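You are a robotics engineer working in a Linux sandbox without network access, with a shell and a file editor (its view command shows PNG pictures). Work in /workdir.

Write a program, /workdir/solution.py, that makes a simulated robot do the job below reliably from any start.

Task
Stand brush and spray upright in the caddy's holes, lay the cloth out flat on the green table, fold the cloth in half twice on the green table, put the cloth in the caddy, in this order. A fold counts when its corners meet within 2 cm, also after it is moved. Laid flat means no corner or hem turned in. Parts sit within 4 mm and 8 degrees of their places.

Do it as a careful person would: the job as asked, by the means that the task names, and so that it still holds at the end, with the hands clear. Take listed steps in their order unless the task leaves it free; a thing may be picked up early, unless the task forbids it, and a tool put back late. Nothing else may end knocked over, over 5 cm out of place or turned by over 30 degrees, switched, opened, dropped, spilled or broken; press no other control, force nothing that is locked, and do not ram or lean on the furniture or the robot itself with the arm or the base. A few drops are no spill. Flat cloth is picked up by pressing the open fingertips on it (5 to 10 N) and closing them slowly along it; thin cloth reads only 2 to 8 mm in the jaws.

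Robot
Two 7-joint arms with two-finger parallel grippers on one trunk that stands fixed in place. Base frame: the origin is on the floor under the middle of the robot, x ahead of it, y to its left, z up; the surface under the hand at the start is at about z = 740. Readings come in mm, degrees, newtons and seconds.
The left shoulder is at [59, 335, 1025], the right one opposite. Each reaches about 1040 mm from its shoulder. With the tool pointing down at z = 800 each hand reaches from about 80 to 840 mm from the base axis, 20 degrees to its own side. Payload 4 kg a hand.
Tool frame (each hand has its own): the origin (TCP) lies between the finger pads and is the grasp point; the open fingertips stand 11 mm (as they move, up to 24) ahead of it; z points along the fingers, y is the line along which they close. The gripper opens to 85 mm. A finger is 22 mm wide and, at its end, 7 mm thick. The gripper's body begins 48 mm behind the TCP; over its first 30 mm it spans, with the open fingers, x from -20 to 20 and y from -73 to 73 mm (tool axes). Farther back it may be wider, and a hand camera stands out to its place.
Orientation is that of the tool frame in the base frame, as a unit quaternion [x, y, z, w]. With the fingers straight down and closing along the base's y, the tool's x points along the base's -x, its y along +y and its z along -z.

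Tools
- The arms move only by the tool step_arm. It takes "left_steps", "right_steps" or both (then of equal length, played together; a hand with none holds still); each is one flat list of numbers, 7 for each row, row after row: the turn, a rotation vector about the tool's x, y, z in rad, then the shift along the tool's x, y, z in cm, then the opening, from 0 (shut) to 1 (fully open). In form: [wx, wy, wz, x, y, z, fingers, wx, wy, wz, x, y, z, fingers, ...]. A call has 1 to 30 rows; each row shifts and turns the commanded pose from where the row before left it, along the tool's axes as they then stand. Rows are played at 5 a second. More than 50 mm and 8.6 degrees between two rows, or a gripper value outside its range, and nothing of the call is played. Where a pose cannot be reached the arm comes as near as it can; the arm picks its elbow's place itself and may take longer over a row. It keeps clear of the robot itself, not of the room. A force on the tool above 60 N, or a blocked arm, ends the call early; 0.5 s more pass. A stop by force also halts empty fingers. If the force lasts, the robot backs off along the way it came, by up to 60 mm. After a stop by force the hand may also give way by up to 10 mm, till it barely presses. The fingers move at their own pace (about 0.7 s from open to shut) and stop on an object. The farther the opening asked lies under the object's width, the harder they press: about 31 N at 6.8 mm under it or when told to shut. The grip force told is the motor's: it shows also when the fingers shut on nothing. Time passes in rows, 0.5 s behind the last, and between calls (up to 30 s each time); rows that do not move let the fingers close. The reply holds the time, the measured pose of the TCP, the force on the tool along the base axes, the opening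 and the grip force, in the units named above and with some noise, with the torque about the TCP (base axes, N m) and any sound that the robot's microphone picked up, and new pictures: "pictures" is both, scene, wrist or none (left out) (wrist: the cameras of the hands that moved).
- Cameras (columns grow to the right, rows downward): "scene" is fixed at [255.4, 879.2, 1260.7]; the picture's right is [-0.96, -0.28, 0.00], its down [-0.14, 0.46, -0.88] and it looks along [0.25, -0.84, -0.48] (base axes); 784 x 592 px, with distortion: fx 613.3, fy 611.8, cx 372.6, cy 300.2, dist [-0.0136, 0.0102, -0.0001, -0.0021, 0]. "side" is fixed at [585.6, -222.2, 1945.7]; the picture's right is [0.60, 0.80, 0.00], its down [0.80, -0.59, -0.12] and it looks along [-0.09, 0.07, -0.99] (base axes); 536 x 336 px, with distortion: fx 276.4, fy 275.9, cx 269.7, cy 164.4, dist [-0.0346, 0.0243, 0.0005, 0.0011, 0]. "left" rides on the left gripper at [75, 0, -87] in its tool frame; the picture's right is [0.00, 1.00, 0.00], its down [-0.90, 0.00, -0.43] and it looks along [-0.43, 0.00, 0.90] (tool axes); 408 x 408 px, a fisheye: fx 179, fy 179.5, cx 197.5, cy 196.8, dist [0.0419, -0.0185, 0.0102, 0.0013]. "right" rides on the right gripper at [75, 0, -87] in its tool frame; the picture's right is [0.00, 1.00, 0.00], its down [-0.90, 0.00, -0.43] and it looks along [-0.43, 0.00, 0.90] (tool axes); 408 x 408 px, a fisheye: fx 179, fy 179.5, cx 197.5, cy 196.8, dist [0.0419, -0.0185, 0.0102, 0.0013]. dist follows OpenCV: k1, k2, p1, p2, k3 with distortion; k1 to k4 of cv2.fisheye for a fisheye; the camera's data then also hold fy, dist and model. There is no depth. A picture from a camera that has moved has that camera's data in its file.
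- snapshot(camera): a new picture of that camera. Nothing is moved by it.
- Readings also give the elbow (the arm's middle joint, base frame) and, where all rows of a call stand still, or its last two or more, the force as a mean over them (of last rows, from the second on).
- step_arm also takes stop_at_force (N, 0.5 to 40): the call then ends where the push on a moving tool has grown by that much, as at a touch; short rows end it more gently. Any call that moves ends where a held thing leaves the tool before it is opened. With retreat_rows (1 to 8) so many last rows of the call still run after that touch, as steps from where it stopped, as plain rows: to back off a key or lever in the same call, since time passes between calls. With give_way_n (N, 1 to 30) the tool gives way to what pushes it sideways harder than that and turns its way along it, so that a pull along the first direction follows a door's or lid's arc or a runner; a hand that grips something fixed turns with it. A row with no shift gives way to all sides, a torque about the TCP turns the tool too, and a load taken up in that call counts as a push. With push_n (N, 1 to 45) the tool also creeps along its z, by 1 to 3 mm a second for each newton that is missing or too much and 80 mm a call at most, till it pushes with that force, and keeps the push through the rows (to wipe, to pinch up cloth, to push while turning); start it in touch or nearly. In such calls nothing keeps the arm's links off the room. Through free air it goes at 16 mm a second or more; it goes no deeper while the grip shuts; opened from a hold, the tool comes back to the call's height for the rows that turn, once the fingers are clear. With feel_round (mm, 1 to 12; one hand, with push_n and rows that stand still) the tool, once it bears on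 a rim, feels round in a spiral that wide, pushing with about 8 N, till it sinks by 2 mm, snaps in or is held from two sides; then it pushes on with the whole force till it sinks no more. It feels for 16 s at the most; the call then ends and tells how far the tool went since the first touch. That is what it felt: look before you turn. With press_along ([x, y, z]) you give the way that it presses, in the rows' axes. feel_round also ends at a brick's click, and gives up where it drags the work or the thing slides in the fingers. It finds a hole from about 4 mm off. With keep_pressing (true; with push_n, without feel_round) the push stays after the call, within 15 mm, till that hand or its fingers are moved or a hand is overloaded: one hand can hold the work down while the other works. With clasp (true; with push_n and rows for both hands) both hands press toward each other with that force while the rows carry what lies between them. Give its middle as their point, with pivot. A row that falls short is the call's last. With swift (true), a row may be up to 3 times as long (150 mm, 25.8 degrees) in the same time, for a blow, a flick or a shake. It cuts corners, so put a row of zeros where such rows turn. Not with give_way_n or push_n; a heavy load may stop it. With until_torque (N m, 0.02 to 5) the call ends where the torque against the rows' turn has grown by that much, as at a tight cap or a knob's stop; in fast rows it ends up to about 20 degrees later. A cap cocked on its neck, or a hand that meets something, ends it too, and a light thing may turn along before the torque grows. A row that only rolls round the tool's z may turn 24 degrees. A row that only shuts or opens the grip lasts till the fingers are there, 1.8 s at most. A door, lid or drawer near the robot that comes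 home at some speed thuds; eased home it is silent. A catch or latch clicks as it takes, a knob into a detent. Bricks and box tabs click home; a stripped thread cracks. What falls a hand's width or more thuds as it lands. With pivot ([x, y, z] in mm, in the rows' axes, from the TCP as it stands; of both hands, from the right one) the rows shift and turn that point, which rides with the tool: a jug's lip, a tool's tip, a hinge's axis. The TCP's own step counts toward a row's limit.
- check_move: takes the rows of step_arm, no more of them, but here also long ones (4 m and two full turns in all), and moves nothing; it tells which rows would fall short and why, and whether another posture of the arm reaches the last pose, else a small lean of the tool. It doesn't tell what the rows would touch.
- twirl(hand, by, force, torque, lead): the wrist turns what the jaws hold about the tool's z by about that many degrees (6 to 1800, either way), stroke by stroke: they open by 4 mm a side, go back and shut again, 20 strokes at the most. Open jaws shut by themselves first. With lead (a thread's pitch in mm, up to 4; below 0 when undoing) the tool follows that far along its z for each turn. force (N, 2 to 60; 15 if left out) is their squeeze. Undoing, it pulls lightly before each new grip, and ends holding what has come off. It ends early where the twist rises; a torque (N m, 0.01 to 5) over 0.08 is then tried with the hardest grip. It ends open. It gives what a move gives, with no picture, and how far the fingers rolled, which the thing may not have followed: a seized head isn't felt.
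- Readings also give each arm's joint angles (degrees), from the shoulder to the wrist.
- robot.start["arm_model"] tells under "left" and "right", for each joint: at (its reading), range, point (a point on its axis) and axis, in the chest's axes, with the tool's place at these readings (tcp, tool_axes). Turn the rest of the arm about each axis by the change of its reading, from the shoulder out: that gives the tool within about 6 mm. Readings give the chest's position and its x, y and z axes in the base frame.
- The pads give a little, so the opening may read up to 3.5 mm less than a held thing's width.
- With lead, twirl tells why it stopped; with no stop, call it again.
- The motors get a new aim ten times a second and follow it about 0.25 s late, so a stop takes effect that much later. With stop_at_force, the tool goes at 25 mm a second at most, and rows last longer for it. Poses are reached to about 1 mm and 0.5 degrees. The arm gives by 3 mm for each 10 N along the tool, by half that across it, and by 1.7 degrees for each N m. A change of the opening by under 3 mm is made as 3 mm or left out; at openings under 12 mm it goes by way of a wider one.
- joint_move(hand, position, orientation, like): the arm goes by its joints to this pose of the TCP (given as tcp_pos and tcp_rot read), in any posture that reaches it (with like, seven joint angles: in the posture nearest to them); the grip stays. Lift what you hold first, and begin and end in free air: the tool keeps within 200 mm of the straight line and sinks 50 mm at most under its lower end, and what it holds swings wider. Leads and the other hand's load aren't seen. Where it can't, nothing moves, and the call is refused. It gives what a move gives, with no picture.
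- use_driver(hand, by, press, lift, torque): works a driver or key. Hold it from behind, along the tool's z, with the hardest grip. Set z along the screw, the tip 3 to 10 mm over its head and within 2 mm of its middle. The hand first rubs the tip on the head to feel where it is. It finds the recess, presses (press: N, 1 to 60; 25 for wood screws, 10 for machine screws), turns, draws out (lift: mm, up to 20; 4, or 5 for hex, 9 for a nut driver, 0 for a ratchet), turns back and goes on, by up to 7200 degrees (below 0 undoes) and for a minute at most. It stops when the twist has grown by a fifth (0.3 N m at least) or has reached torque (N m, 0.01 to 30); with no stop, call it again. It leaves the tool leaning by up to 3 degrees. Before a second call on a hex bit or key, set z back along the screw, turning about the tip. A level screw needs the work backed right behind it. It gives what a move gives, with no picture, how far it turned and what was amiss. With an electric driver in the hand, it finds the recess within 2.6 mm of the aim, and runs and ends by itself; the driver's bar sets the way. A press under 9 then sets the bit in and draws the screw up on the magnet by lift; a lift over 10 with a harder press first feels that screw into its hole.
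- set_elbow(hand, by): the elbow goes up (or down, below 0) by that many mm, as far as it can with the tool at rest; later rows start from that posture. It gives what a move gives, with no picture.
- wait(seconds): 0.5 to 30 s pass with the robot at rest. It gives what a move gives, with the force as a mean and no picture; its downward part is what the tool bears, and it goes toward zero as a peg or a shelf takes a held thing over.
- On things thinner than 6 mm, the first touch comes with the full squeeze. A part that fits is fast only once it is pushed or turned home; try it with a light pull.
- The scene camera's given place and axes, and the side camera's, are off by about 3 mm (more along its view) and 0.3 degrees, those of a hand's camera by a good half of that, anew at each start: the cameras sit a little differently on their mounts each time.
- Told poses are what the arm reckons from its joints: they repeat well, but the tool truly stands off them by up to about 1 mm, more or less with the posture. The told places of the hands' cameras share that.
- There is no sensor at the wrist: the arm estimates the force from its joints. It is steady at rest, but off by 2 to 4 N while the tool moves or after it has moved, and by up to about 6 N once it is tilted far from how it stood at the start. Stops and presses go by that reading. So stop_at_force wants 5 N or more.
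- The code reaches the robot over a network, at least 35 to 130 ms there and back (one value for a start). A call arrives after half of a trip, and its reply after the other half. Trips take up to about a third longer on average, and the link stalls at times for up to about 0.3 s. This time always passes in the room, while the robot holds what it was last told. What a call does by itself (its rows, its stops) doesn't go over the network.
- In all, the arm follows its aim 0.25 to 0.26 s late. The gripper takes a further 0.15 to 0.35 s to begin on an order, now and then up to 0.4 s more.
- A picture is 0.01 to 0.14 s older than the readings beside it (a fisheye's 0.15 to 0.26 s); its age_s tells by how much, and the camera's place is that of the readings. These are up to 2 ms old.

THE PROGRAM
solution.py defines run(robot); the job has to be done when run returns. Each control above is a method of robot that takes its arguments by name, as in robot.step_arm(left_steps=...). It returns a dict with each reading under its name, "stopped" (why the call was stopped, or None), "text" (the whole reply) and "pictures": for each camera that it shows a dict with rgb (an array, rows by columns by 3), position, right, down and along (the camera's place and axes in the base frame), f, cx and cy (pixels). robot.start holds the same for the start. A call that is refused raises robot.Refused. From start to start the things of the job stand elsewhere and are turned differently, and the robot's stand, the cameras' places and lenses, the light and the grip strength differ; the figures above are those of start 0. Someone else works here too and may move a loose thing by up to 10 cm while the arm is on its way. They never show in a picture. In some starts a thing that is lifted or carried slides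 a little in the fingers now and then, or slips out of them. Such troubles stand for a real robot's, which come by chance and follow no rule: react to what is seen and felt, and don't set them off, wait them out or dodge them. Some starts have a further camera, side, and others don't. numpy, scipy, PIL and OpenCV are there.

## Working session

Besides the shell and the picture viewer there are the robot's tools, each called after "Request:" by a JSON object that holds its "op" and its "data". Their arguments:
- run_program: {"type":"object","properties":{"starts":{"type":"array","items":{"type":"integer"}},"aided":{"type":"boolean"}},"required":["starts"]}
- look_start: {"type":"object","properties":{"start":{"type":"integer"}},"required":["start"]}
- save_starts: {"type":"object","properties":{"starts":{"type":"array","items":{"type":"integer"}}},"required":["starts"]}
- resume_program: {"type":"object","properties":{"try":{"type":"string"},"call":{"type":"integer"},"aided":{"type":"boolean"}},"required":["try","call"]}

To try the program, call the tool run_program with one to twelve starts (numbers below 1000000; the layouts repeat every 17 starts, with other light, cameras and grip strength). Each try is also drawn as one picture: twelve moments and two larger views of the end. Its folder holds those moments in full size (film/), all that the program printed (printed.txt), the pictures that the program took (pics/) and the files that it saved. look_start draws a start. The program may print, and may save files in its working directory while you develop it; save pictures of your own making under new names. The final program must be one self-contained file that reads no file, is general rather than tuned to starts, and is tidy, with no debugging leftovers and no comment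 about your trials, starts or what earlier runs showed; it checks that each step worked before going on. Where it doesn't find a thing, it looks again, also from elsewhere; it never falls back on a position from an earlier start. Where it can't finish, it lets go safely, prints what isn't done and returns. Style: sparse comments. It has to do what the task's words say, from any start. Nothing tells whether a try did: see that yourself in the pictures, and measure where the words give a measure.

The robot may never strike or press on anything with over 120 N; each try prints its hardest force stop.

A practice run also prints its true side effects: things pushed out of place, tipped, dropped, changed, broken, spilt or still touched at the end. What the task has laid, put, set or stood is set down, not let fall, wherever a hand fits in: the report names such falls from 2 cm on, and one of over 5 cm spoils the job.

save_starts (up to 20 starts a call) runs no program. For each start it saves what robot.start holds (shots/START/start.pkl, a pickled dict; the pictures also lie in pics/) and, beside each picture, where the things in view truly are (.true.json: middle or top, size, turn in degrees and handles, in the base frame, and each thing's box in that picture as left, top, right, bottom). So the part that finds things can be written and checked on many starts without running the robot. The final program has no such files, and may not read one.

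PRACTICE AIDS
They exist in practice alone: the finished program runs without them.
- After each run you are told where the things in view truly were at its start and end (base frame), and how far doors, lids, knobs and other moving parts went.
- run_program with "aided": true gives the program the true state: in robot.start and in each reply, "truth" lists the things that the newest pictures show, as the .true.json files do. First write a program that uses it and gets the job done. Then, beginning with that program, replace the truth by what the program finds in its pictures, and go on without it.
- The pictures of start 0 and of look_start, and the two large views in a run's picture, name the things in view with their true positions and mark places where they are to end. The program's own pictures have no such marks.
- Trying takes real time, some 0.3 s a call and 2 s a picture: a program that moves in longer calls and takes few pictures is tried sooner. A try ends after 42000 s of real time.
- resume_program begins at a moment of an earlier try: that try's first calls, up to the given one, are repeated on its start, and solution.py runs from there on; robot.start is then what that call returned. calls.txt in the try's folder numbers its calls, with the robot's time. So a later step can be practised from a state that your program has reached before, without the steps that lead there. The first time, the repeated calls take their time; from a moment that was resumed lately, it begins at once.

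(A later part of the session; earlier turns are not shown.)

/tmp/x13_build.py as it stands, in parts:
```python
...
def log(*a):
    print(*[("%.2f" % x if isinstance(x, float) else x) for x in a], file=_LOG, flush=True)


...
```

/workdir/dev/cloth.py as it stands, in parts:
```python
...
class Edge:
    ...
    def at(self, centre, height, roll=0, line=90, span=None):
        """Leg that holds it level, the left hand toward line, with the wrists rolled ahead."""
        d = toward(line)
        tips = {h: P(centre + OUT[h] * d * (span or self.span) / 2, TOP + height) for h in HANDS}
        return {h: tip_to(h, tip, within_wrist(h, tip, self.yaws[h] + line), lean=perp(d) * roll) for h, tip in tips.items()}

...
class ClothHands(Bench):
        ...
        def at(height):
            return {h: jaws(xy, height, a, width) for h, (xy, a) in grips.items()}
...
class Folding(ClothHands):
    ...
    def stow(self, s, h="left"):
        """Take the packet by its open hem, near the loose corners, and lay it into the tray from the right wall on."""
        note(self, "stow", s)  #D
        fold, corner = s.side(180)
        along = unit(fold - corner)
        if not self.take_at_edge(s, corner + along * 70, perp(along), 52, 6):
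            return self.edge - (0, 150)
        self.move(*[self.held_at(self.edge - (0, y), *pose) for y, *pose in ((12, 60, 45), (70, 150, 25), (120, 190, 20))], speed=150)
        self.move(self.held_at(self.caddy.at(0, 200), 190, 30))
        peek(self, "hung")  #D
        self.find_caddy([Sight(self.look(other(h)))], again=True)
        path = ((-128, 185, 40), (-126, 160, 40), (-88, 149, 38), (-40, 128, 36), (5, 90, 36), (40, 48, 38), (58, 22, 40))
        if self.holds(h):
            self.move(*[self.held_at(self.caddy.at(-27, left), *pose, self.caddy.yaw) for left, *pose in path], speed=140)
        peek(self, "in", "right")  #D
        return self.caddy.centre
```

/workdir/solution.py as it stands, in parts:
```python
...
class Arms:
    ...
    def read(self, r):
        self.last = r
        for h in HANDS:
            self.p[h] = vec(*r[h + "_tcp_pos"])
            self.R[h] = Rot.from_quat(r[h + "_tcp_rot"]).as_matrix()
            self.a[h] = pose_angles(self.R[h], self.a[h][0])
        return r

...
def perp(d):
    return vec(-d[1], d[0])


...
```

View /tmp/m.png

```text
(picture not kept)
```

```bash
cd /workdir; cat dev/items.py | grep -v "#D" | sed -n 95,236p
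```

```text
        return self.grips(h, item)

    def has_slipped(self, h, item, foot, sight):
        seating, share = item.slip_seen(sight, self.p[h] + self.R[h] @ foot, self.R[h][:, 1])
        return share < 0.45 or (np.abs(seating - self.seating) > (11, 9)).any()

    def sight_hole(self, h, item, foot):
        """Carry the thing beside its hole and find the hole from straight above."""
        lean, side = round(self.a[h][1]), self.side[item]
        for _ in range(4):
            hole, yaw = self.caddy.hole(side), self.setting_yaw(h, item)
            if not self.carry(h, item, hole + toward(yaw) * 56, vec(yaw, lean, 0)):
                return None
            sight = Sight(self.look(h), gripping=True)
            if self.has_slipped(h, item, foot, sight):
                return None
            if not self.find_caddy([sight]):
                self.find_caddy([Sight(self.look(name)) for name in (other(h), "scene")])
            elif norm(self.caddy.hole(side) - hole) < 12:
                xy, _, clearness = find_hole(sight.cam, self.caddy.hole(side), item.bore + np.arange(-0.75, 0.8, 0.25))
                if clearness > 0.2:
                    return xy
        return None

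    def seat(self, h, item, hole, foot):
        """Lower the thing into the hole; where it lands on the rim, lift it and try beside."""
        floor, d = TOP + Caddy.FLOOR, toward(self.a[h][0])

        def shift(xy, z):
            return {h: to(P(xy, z) - self.R[h] @ foot)}

        def now():
            return self.p[h] + self.R[h] @ foot
        self.move(shift(hole, TOP + CARRY), REST, speed=120)
        beside = sorted(((1.5 * i, 1.7 * (j + i % 2 / 2)) for i in range(-3, 4) for j in range(-2, 2)),
                        key=lambda p: math.hypot(p[0], 1.3 * p[1]))
        aim = hole
        for ahead, left in beside[1:16]:
            self.move(shift(aim, floor - 3), stop_at_force=6)
            if now()[2] < floor + 22 or not self.grips(h, item):
                break
            self.move(shift(hole + d * ahead + perp(d) * left, now()[2] + 4))
            aim = now()
        return now()[2] < floor + 22 and self.grips(h, item)

    def set_down(self, h, item, foot, a):
        """Stand the held thing on a free part of the table and let it go."""
        def shift(z, a=a):
            return {h: to(P(spot, TOP + z) - pose_rot(a) @ foot, a)}
        spots = [vec(x, self.mid + y) for x in (640, 690) for y in (-60, -130, 10)]
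        spot = max(spots, key=lambda p: min([norm(p - n) for n in self.neighbours(item)] + [150]))
        self.move(*self.rise([h], 240), {other(h): to(vec(300, OUT[other(h)] * 420, TOP + 360))})
        # A level hand only gets down to the table with its wrist bent upward.
        for lean in (35, 55):
            if a[1] < 45 or not self.grips(h, item) or self.change_posture(h, shift(180)[h], [0, 45, -30, 130, 0, -60, 30]):
                break
            self.move(shift(180, vec(a[0], lean, 0)), speed=150)
        for z, touch in ((160, {}), (55, {}), (-8, {"stop_at_force": 6})):
            if self.grips(h, item):
                self.move(shift(z), speed=150, **touch)
        clear = self.p[h] - self.R[h][:, 2] * 60
        self.move({h: to(w=85)}, {"rows": 3}, {h: to(clear)}, {h: to(P(clear, TOP + 230))}, speed=150)

    def finger_room(self, item, xy, across):
        fingers = [xy + across * side * (item.radius + 20) for side in (1, -1)]
        return min(min([self.caddy.clearance(p)] + [norm(p - n) - 55 for n in self.neighbours(item)]) for p in fingers)

    def draw_out(self, h, item, xy, across):
        """Press two fingertips on a lying thing that is too hemmed in to be gripped, and draw it into the open."""
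        away = max((across, -across), key=lambda d: sum(self.finger_room(item, xy + d * k, across) for k in (10, 30, 55)))
        yaw = pick_yaw(h, xy, heading(across) + 90, now=self.a[h][0], shun=self.neighbours(item))
        a = tip_to(h, P(xy + away * 70, TOP + 70), yaw, lean=-25 * away)["a"]
        middle, z = P(xy, TOP + item.radius), pose_rot(a)[:, 2]
        self.move({h: to(middle - z * 140, a, 1.5 * item.radius)})
        self.move({h: to(middle - z * (TIP + 4))}, stop_at_force=6)
        self.move({h: to(), "rows": 2}, {h: to(self.p[h] + P(away * 55, 0))}, push_n=5, speed=50)
        self.move({h: to(self.p[h] - z * 30)}, {h: tip_to(h, P(xy + away * 55, TOP + 170), yaw)}, speed=120)

    def stand_up(self, h, item, x):
        """Take a lying thing across its middle, turn it upright and stand it on the table."""
        def pose(x):
            return vec(pick_yaw(h, x[:2], x[2] + 180, 360), -20, 0)
        x = self.close_look(h, item, x, pose)
        if x is None:
            return
        a, (foot, axis) = pose(x), item.pose(x)
        grip, across = (foot + axis * 62)[:2], perp(axis)
        if self.finger_room(item, grip, across) > 14:
            low = P(grip, TOP + 7) - TIP * pose_rot(a)[:, 2]
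            self.move({h: to(low + UP * 90, a, 2 * item.radius + 26)})
            self.move({h: to(low)}, stop_at_force=9)
            if self.p[h][2] < low[2] + 7:
                self.move({h: to(w=2 * item.radius - 9)}, {"rows": 3})
                if self.grips(h, item):
                    self.set_down(h, item, self.R[h].T @ (foot - self.p[h]), vec(205, 70, 0))
                return
            self.move(*self.rise([h], 170))
        self.draw_out(h, item, (foot + axis * 48)[:2], across)

    def put_in(self, h, item, xy):
        foot = self.take(h, item, xy)
        hole = None if foot is None else self.sight_hole(h, item, foot)
        if hole is not None and self.seat(h, item, hole, foot):
            self.move({h: to(w=2 * item.radius + 16)}, {"rows": 2}, *self.rise([h], 180), {h: to(w=85)}, REST, speed=150)
            return True
        if self.grips(h, item):
            self.set_down(h, item, foot, self.a[h].copy())
        return False

    def in_hole(self, item, h="right"):
        """Whether the thing's colour shows over its hole, to this hand's camera or from elsewhere."""
        self.sights = [Sight(self.look(h))]
        for turn in range(3):
            if turn:
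                self.look_around(turn - 1)
            if self.find_caddy(self.sights, again=True):
                solids = item.solids(P(self.caddy.hole(self.side[item]), TOP + Caddy.FLOOR), sunk=Caddy.BLOCK - Caddy.FLOOR)
                share = share_seen(self.sights, [(pts, colour if colour == item.mark[0] else None) for pts, colour in solids])
                if share > 0:
                    return True
        return False

    def stand_in_hole(self, item, h="right"):
        for _ in range(12):
            x = self.places[item] = self.locate(item)
            if len(x) == 3:
                self.stand_up(h, item, x)
            elif (norm(x - self.caddy.hole(self.side[item])) < 15 or self.put_in(h, item, x)) and self.in_hole(item, h):
                self.places[item] = self.caddy.hole(self.side[item])
                return
            self.untangle(h)
            self.sights = []
        raise Trouble(f"the {item.name} does not stand in its hole")
```

```bash
cd /workdir; python3 - <<'EOF'
import glob
for d in sorted(glob.glob('runs/067_start*')):
    c=[l.split() for l in open(d+'/calls.txt') if l[0].isdigit()]
    print(d[-3:], ''.join({'snapshot':'s','step_arm':'.','joint_move':'J','set_elbow':'e'}.get(x[3],'?') for x in c if float(x[1])<110))
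EOF
python3 plan.py 067_start171 150 300; cp /tmp/m.png /tmp/m171.png
python3 - <<'EOF'
import glob,cv2,numpy as np
rows=[]
for d in sorted(glob.glob('/workdir/runs/067_start*')):
    fs=sorted(glob.glob(d+'/film/*.png'))[:4]; r=[]
    for f in fs:
        im=cv2.resize(cv2.imread(f),(250,190),interpolation=cv2.INTER_AREA); cv2.putText(im,d[-3:]+' '+f.split('_')[-1][:-4],(3,16),0,0.55,(0,0,255),2); r.append(im)
    rows.append(np.hstack(r))
cv2.imwrite('/tmp/f.png',np.vstack([np.hstack(rows[i:i+2]) for i in range(0,12,2)]))
EOF
```

```text
165 e..sss.s..s.s.s...s.s..s.s.s...s.J.J.s.ss......s.s.s.
166 e..sss.s..s.s.s...s.s..s.s.s...s.J.ss......s.s.s....s.s
167 ee..sss.s..s.s.s...s.s..s.s.s...s.J.s.ss......s.s.s..
168 ee..sss.s..s.s.s...s.s..s.s.s...s.s.ss........s.s......
169 e..sss.s..s.s.s...s.s..s.s.s...s.J.ss.......s.s.....
170 e..sss.s..s.s.s...s.s..s.s.s...s.J.ss......s.s...
171 ee..sss.s.s..s.s.s...s.s.s..s.s.s...s.ss.......s.s.s....s.s.
172 e..sss.s..s.s.s...s.s..s.s.s...s.J.ss.......s.s.s..
173 e..sss.s.s..s.s.s...s.s.s..s.s.s...s.J.ss.......s.s.s.s.
174 ee..sss.s..s.s.s...s.s..s.s.s...s.J.s.ss.......s.s..
175 ee..sss.s..s.s.s...s.s..s.s.s...s.s.ss........s.s......s
176 e..sss.s..s.s.s...s.s..s.s.s...s.J.s.ss......s.s.s....s.s
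156 A0.943 st5 sk1 [307. 304. 312. 301.] [483.  49.]
164 A0.943 st5 sk1 [306. 301. 312. 304.] [489.  52.]
167 A0.945 st5 sk1 [307. 302. 312. 304.] [485.  48.]
172 A0.945 st5 sk2 [307. 302. 312. 304.] [489.  52.]
191 A0.484 st3 sk0 [310. 156. 313. 155.] [412.  45.]
202 A0.479 st3 sk3 [308. 156. 309. 153.] [432. 319.]
213 A0.246 st3 sk0 [153. 162. 157. 158.] [431. 237.]
224 A0.250 st4 sk2 [165. 157. 161. 149.] [443. 397.]
236 A0.189 st4 sk14 [160. 124. 165. 109.] [ 376. -272.]
237 A0.189 st3 sk13 [160. 125. 165. 109.] [ 376. -272.]
283 A0.150 st17 sk9 [134. 115. 137.  97.] [495.   1.]
```

View /tmp/m171.png

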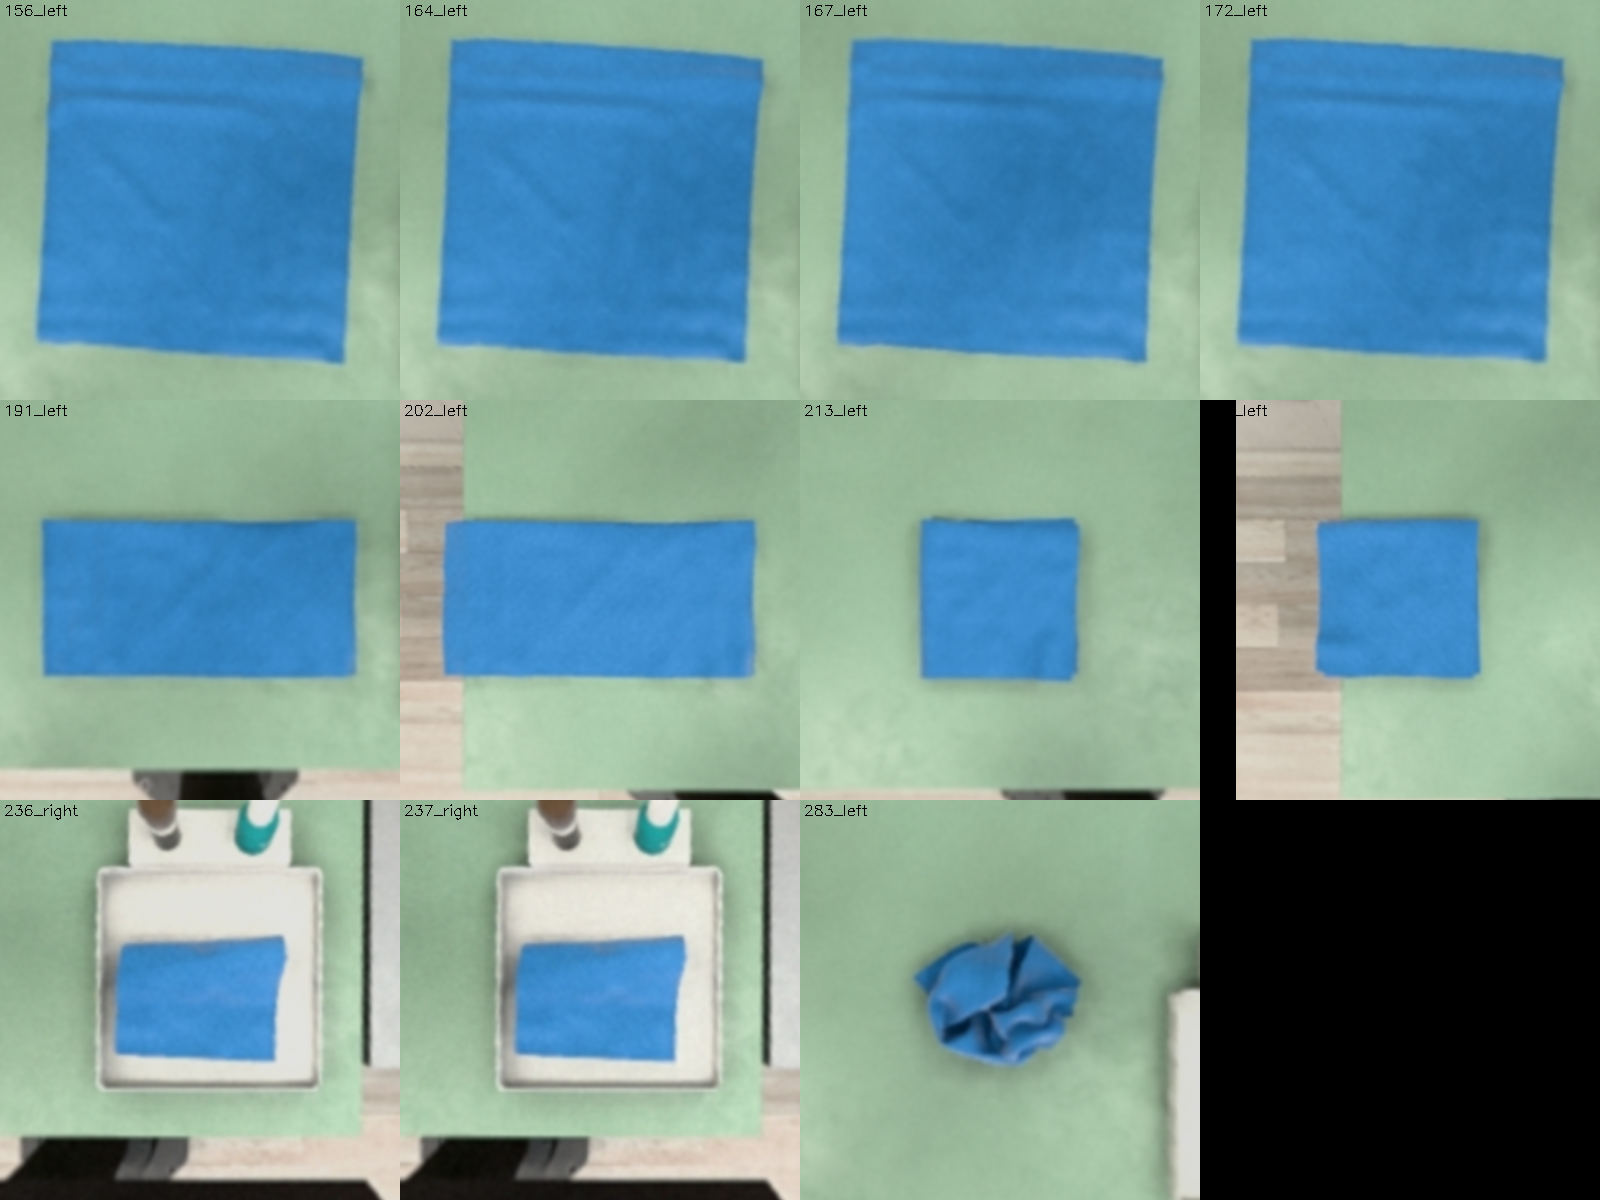

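View /tmp/f.png

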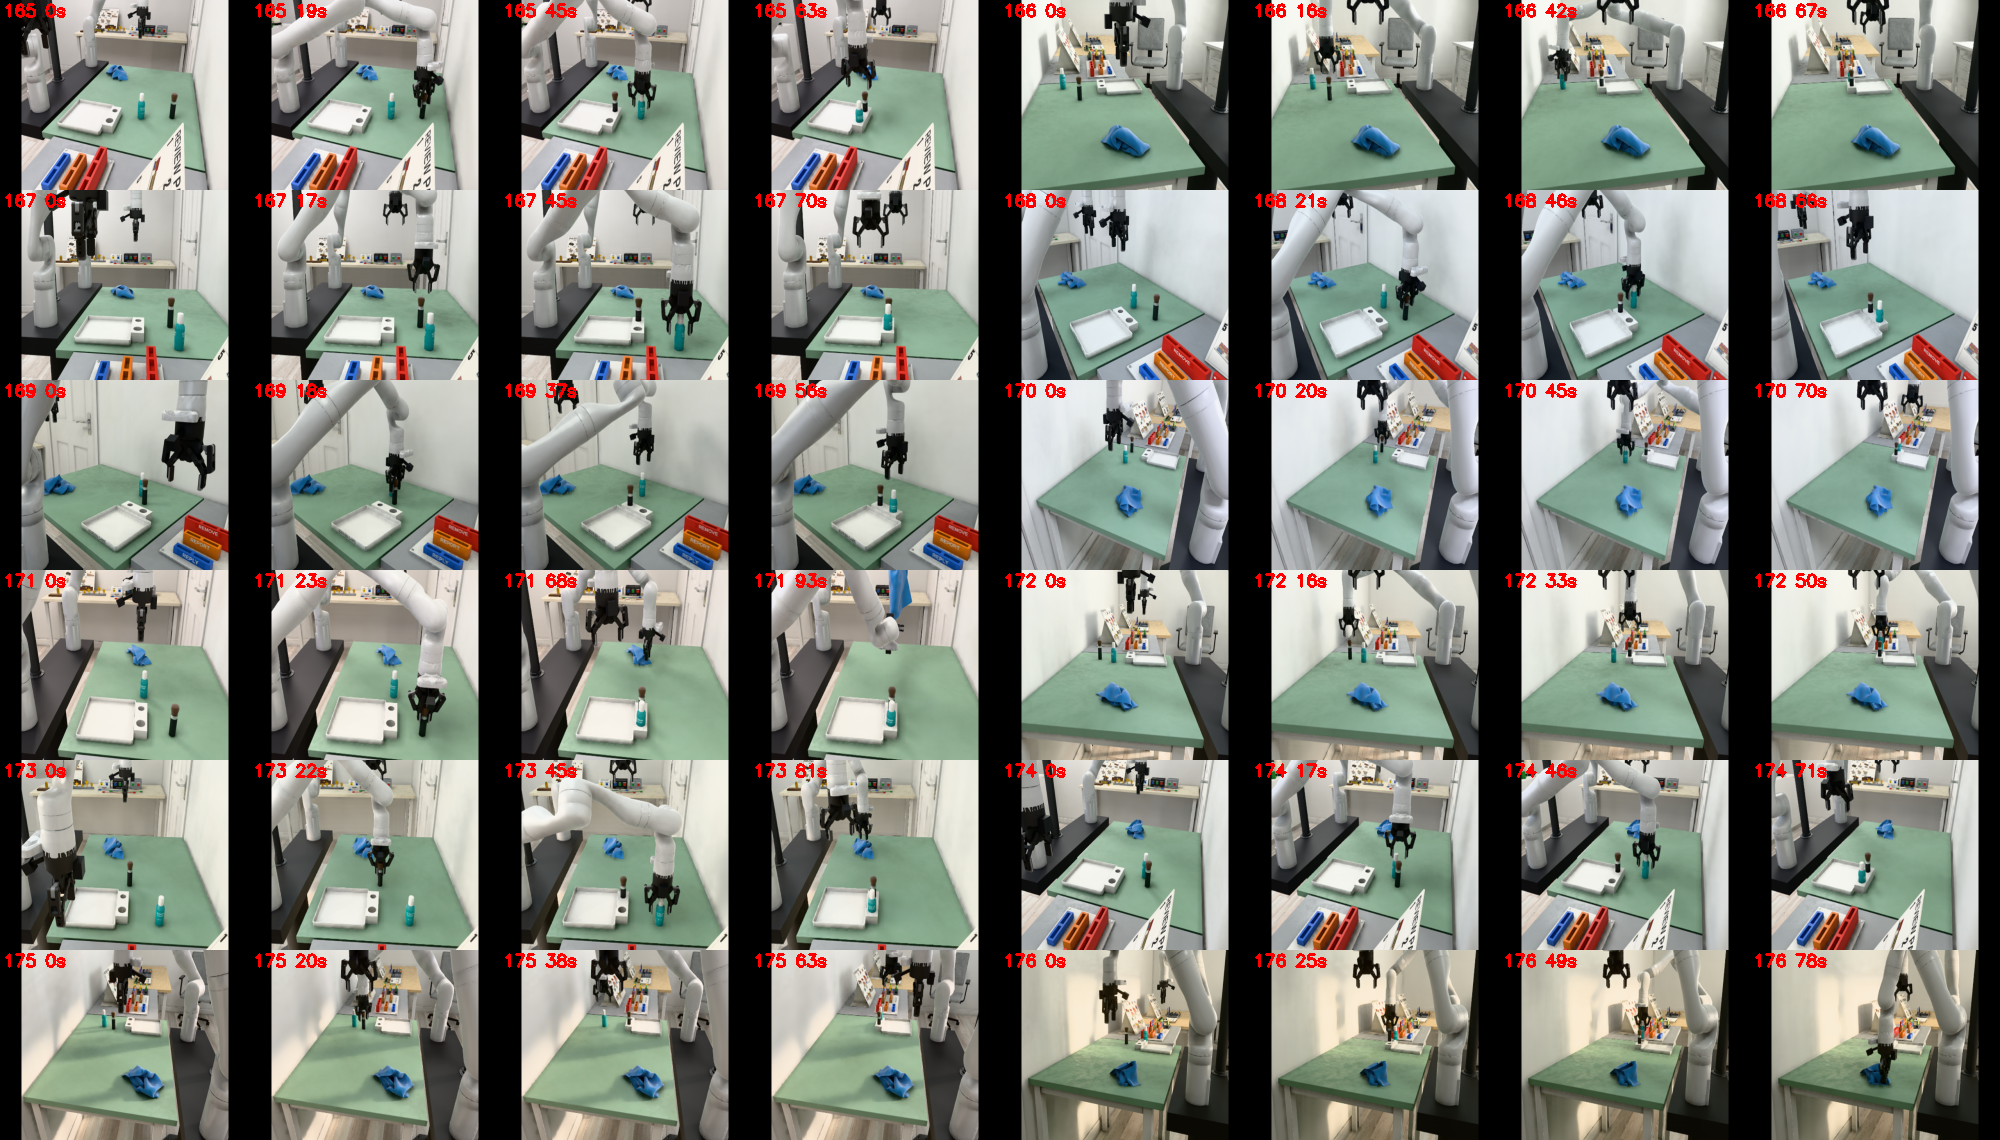

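```bash
cd /workdir; python3 - <<'EOF'
import glob,re
n=0;bad=0
for d in sorted(glob.glob('runs/05[5-9]_start*')+glob.glob('runs/06[0-2]_start*')):
    try: t=open(d+'/log.txt').read(); src=open(d+'/solution.py').read()
    except Exception: continue
    g=re.search(r'perp\(along\), (\d+), 6\)',src)
    for m in re.finditer(r'peek hung([^\n]*)\n(?:.*\n)*?\s+stage\? area ([\d.]+) stray [\d.]+ skew [\d.]+ whole \w+ \[([^\]]*)\] gaps \[([^\]]*)\]',t):
        s=float(m.group(3).split()[0]); n+=1; bad+=s<143
        print(d[5:],g and g.group(1),m.group(2),'short %.0f'%s,'gap',m.group(4).split()[-1],'<<' if s<143 else '')
print(n,bad)
EOF
```

```text
062_start141 66 0.253 short 154 gap 24. 
062_start142 66 0.245 short 152 gap 12. 
062_start143 66 0.249 short 155 gap 19. 
062_start144 66 0.248 short 156 gap 11. 
062_start145 66 0.240 short 153 gap 16. 
062_start146 66 0.254 short 156 gap 13. 
062_start147 66 0.229 short 141 gap 11. <<
062_start148 66 0.239 short 153 gap 14. 
062_start149 66 0.247 short 155 gap 11. 
062_start150 66 0.243 short 153 gap 11. 
062_start151 66 0.236 short 145 gap 11. 
062_start152 66 0.249 short 150 gap 26. 
12 1
```

```bash
cd /workdir; ls runs | cut -c1-3 | uniq -c | tail -22 | tr '\n' ' '; echo; python3 - <<'EOF'
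import glob,re
n=0;bad=0
for d in sorted(glob.glob('runs/04[0-9]_start*')+glob.glob('runs/05[0-9]_start*')+glob.glob('runs/06[0-1]_start*')):
    try: t=open(d+'/log.txt').read(); src=open(d+'/solution.py').read()
    except Exception: continue
    g=re.search(r'perp\(along\), (\d+), 6\)',src)
    for m in re.finditer(r'peek hung([^\n]*)\n(?:.*\n)*?\s+stage\? ([^\n]*)',t):
        print(d[5:],g and g.group(1),m.group(2)[:130])
EOF
```

```text
     12 051       1 052       1 053       1 054       1 055       1 056       1 057       1 058       1 059       1 060       1 061      12 062      12 063       1 064       1 065       1 066      12 067       1 068       1 069       1 070       1 071       1 072 
041_start76 None area 0.252 stray 7.0 skew 2.1 whole True [155.5 159.5 161.  165.3] gaps [11. 11. 13. 14. 15. 22.] open 0.27
044_start76 52 area 0.227 stray 8.3 skew 20.3 whole True [121.7 155.6 155.6 163.9] gaps [ 4.  5.  6.  8.  9. 12.] open 0.24
045_start100 66 area 0.245 stray 3.1 skew 3.3 whole True [152.6 155.1 157.2 161.7] gaps [ 2.  5.  6.  6.  7. 10.] open 0.26
045_start104 66 area 0.236 stray 8.4 skew 10.5 whole True [138.3 151.9 158.6 162.7] gaps [ 3.  8.  9. 14. 21. 23.] open 0.25
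045_start90 66 area 0.251 stray 3.3 skew 0.6 whole True [154.4 157.  157.2 164.1] gaps [ 8. 11. 12. 26. 32. 33.] open 0.26
045_start90 66 area 0.252 stray 5.4 skew 1.1 whole True [155.5 155.7 157.6 162.1] gaps [ 7.  9.  9.  9. 17. 17.] open 0.26
045_start92 66 area 0.247 stray 2.6 skew 1.9 whole True [153.2 155.8 156.3 162.4] gaps [ 3.  4.  5. 11. 12. 14.] open 0.26
045_start93 66 area 0.250 stray 2.5 skew 1.4 whole True [155.2 157.8 158.2 159.5] gaps [ 3.  7.  7.  9. 12. 12.] open 0.26
045_start93 66 area 0.248 stray 2.4 skew 4.3 whole True [153.4 157.2 158.  161.1] gaps [ 4.  6.  8.  8. 12. 15.] open 0.26
045_start94 66 area 0.238 stray 3.8 skew 0.7 whole True [151.4 153.9 155.4 157.7] gaps [ 8. 11. 14. 15. 23. 26.] open 0.27
045_start94 66 area 0.243 stray 2.9 skew 1.3 whole True [152.1 153.3 157.6 158.5] gaps [ 7. 13. 13. 15. 24. 26.] open 0.25
045_start96 66 area 0.245 stray 8.2 skew 1.4 whole True [139.9 158.7 163.8 164.3] gaps [ 5.  5.  9. 10. 11. 14.] open 0.25
045_start96 66 area 0.254 stray 5.1 skew 3.0 whole True [154.6 155.8 158.4 162.8] gaps [ 6.  6.  6.  9. 12. 15.] open 0.26
045_start98 66 area 0.239 stray 2.6 skew 2.9 whole True [149.2 152.8 156.4 158.6] gaps [ 5.  5.  6.  8. 11. 13.] open 0.25
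045_start99 66 area 0.259 stray 2.7 skew 2.4 whole True [154.1 161.6 163.6 163.7] gaps [ 8. 18. 20. 24. 26. 32.] open 0.26
048_start94 66 area 0.240 stray 2.2 skew 1.3 whole True [147.6 153.3 158.3 159.5] gaps [10. 14. 22. 25. 26. 36.] open 0.25
049_start105 66 area 0.240 stray 2.8 skew 1.3 whole True [151.6 153.5 156.1 158. ] gaps [ 4.  5.  7.  8. 11. 14.] open 0.25
049_start106 66 area 0.250 stray 3.5 skew 0.5 whole True [152.3 157.7 159.  162.6] gaps [ 2.  3.  9. 10. 12. 13.] open 0.26
049_start107 66 area 0.251 stray 2.4 skew 3.0 whole True [154.9 157.4 158.7 161.2] gaps [ 5.  6. 10. 10. 12. 13.] open 0.26
049_start108 66 area 0.249 stray 2.8 skew 1.3 whole True [155.7 156.8 158.6 160.1] gaps [ 3.  4.  6. 10. 10. 12.] open 0.26
049_start109 66 area 0.253 stray 5.9 skew 4.9 whole True [153.  159.6 161.5 163.9] gaps [ 3.  9. 10. 10. 11. 15.] open 0.27
049_start110 66 area 0.243 stray 2.6 skew 4.5 whole True [151.4 154.1 156.9 161.7] gaps [ 4.  4.  5.  9. 11. 13.] open 0.27
049_start112 66 area 0.245 stray 1.9 skew 1.3 whole True [152.4 154.8 155.8 161.6] gaps [ 5.  6.  7.  9. 10. 14.] open 0.26
049_start113 66 area 0.246 stray 3.4 skew 4.5 whole True [153.3 154.6 156.6 161.6] gaps [ 4.  7.  9. 11. 12. 17.] open 0.26
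049_start114 66 area 0.252 stray 2.9 skew 5.0 whole True [155.2 155.6 159.2 164.2] gaps [ 3. 10. 12. 13. 16. 16.] open 0.26
049_start115 66 area 0.237 stray 5.3 skew 5.2 whole True [142.3 152.5 154.  158.9] gaps [ 4.  6.  7. 16. 17. 20.] open 0.25
049_start116 66 area 0.249 stray 2.8 skew 1.3 whole True [154.7 155.9 156.  162.8] gaps [ 4.  6.  7.  8. 10. 10.] open 0.25
050_start117 66 area 0.247 stray 2.7 skew 9.1 whole True [149.5 155.7 161.3 162.1] gaps [ 5.  8. 11. 19. 22. 23.] open 0.25
050_start118 66 area 0.253 stray 4.2 skew 1.2 whole True [149.7 156.9 159.8 163.1] gaps [ 7.  8.  9.  9. 13. 15.] open 0.26
050_start119 66 area 0.249 stray 2.5 skew 1.1 whole True [155.5 156.5 156.8 159.4] gaps [ 3.  9. 11. 13. 18. 20.] open 0.26
050_start120 66 area 0.254 stray 3.0 skew 0.4 whole True [156.8 157.9 159.5 160.1] gaps [ 2.  7.  9. 10. 17. 18.] open 0.27
050_start121 66 area 0.243 stray 2.0 skew 1.1 whole True [151.7 153.9 156.1 160.8] gaps [ 1.  2.  3. 12. 13. 15.] open 0.25
050_start122 66 area 0.243 stray 4.1 skew 2.5 whole True [149.1 154.3 154.9 160.3] gaps [ 5.  8. 10. 12. 12. 15.] open 0.25
050_start123 66 area 0.251 stray 3.2 skew 0.9 whole True [155.9 157.  159.  161.2] gaps [ 6.  8.  9. 10. 13. 16.] open 0.26
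050_start124 66 area 0.242 stray 6.1 skew 2.8 whole True [151.5 152.8 156.3 160.2] gaps [ 8. 12. 13. 13. 18. 23.] open 0.26
050_start125 66 area 0.251 stray 3.0 skew 3.9 whole True [155.5 155.5 158.8 160.7] gaps [ 8.  8. 10. 13. 15. 16.] open 0.26
050_start126 66 area 0.233 stray 2.7 skew 6.0 whole True [143.2 148.3 155.6 161.2] gaps [10. 11. 12. 14. 14. 18.] open 0.24
050_start127 66 area 0.251 stray 5.5 skew 4.1 whole True [154.7 156.5 161.2 164.1] gaps [ 6.  6.  6.  7. 13. 13.] open 0.27
050_start128 66 area 0.251 stray 2.3 skew 0.8 whole True [155.5 157.2 158.8 159.6] gaps [ 6.  6.  8. 11. 12. 14.] open 0.26
051_start129 66 area 0.252 stray 3.0 skew 3.7 whole True [157.5 157.9 159.2 160.6] gaps [ 3.  6.  9. 13. 14. 17.] open 0.26
051_start130 66 area 0.243 stray 2.5 skew 1.4 whole True [151.7 154.6 155.8 161.2] gaps [5. 5. 5. 6. 6. 8.] open 0.25
051_start131 66 area 0.245 stray 2.8 skew 1.5 whole True [153.7 154.7 158.5 160.5] gaps [ 4.  7.  8.  9. 12. 15.] open 0.25
051_start132 66 area 0.240 stray 2.6 skew 2.8 whole True [145.8 154.5 156.7 161. ] gaps [4. 5. 7. 7. 7. 9.] open 0.25
051_start135 66 area 0.245 stray 2.2 skew 2.3 whole True [149.8 155.5 156.1 162.1] gaps [ 7.  7.  8.  8. 13. 15.] open 0.25
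051_start137 66 area 0.238 stray 5.0 skew 5.2 whole True [151.5 153.  155.9 157.6] gaps [ 4.  6.  7.  9. 10. 16.] open 0.26
051_start138 66 area 0.244 stray 2.6 skew 0.1 whole True [154.9 155.  156.8 159.7] gaps [ 3.  8.  9. 10. 10. 13.] open 0.26
051_start139 66 area 0.252 stray 7.0 skew 4.1 whole True [151.1 156.3 163.4 164.6] gaps [ 6.  8.  8.  9. 12. 13.] open 0.26
051_start140 66 area 0.250 stray 2.8 skew 0.7 whole True [154.6 155.8 157.  162.1] gaps [ 4.  5.  5.  9. 10. 12.] open 0.26
```

```bash
cd /workdir; python3 - <<'EOF'
p='dev/cloth.py'; s=open(p).read()
a='perp(along), 52, 6):'; b='self.caddy.at(-27, left)'
assert s.count(a)==s.count(b)==1
s=s.replace(a,'perp(along), 59, 6):').replace(b,'self.caddy.at(-19, left)')
open(p,'w').write(s)
EOF
python3 final.py; diff solution.py dev/old/r067/solution.py; mkdir -p dev/old/r073; cp solution.py dev/{base,motion,geom,shape,see,hang,dbg,hands,items,cloth,job}.py dev/old/r073/
```

```text
undefined set()
unused defs set() | unused attrs set() | unused imports set()
self attrs never set set()
robot attrs {'joint_move', 'Refused', 'set_elbow', 'snapshot', 'start', 'step_arm'}
unused constants set() | lines 1652 | longest 134
1564c1564
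<         if not self.take_at_edge(s, corner + along * 70, perp(along), 59, 6):
---
>         if not self.take_at_edge(s, corner + along * 70, perp(along), 52, 6):
1571c1571
<             self.move(*[self.held_at(self.caddy.at(-19, left), *pose, self.caddy.yaw) for left, *pose in path], speed=140)
---
>             self.move(*[self.held_at(self.caddy.at(-27, left), *pose, self.caddy.yaw) for left, *pose in path], speed=140)
```

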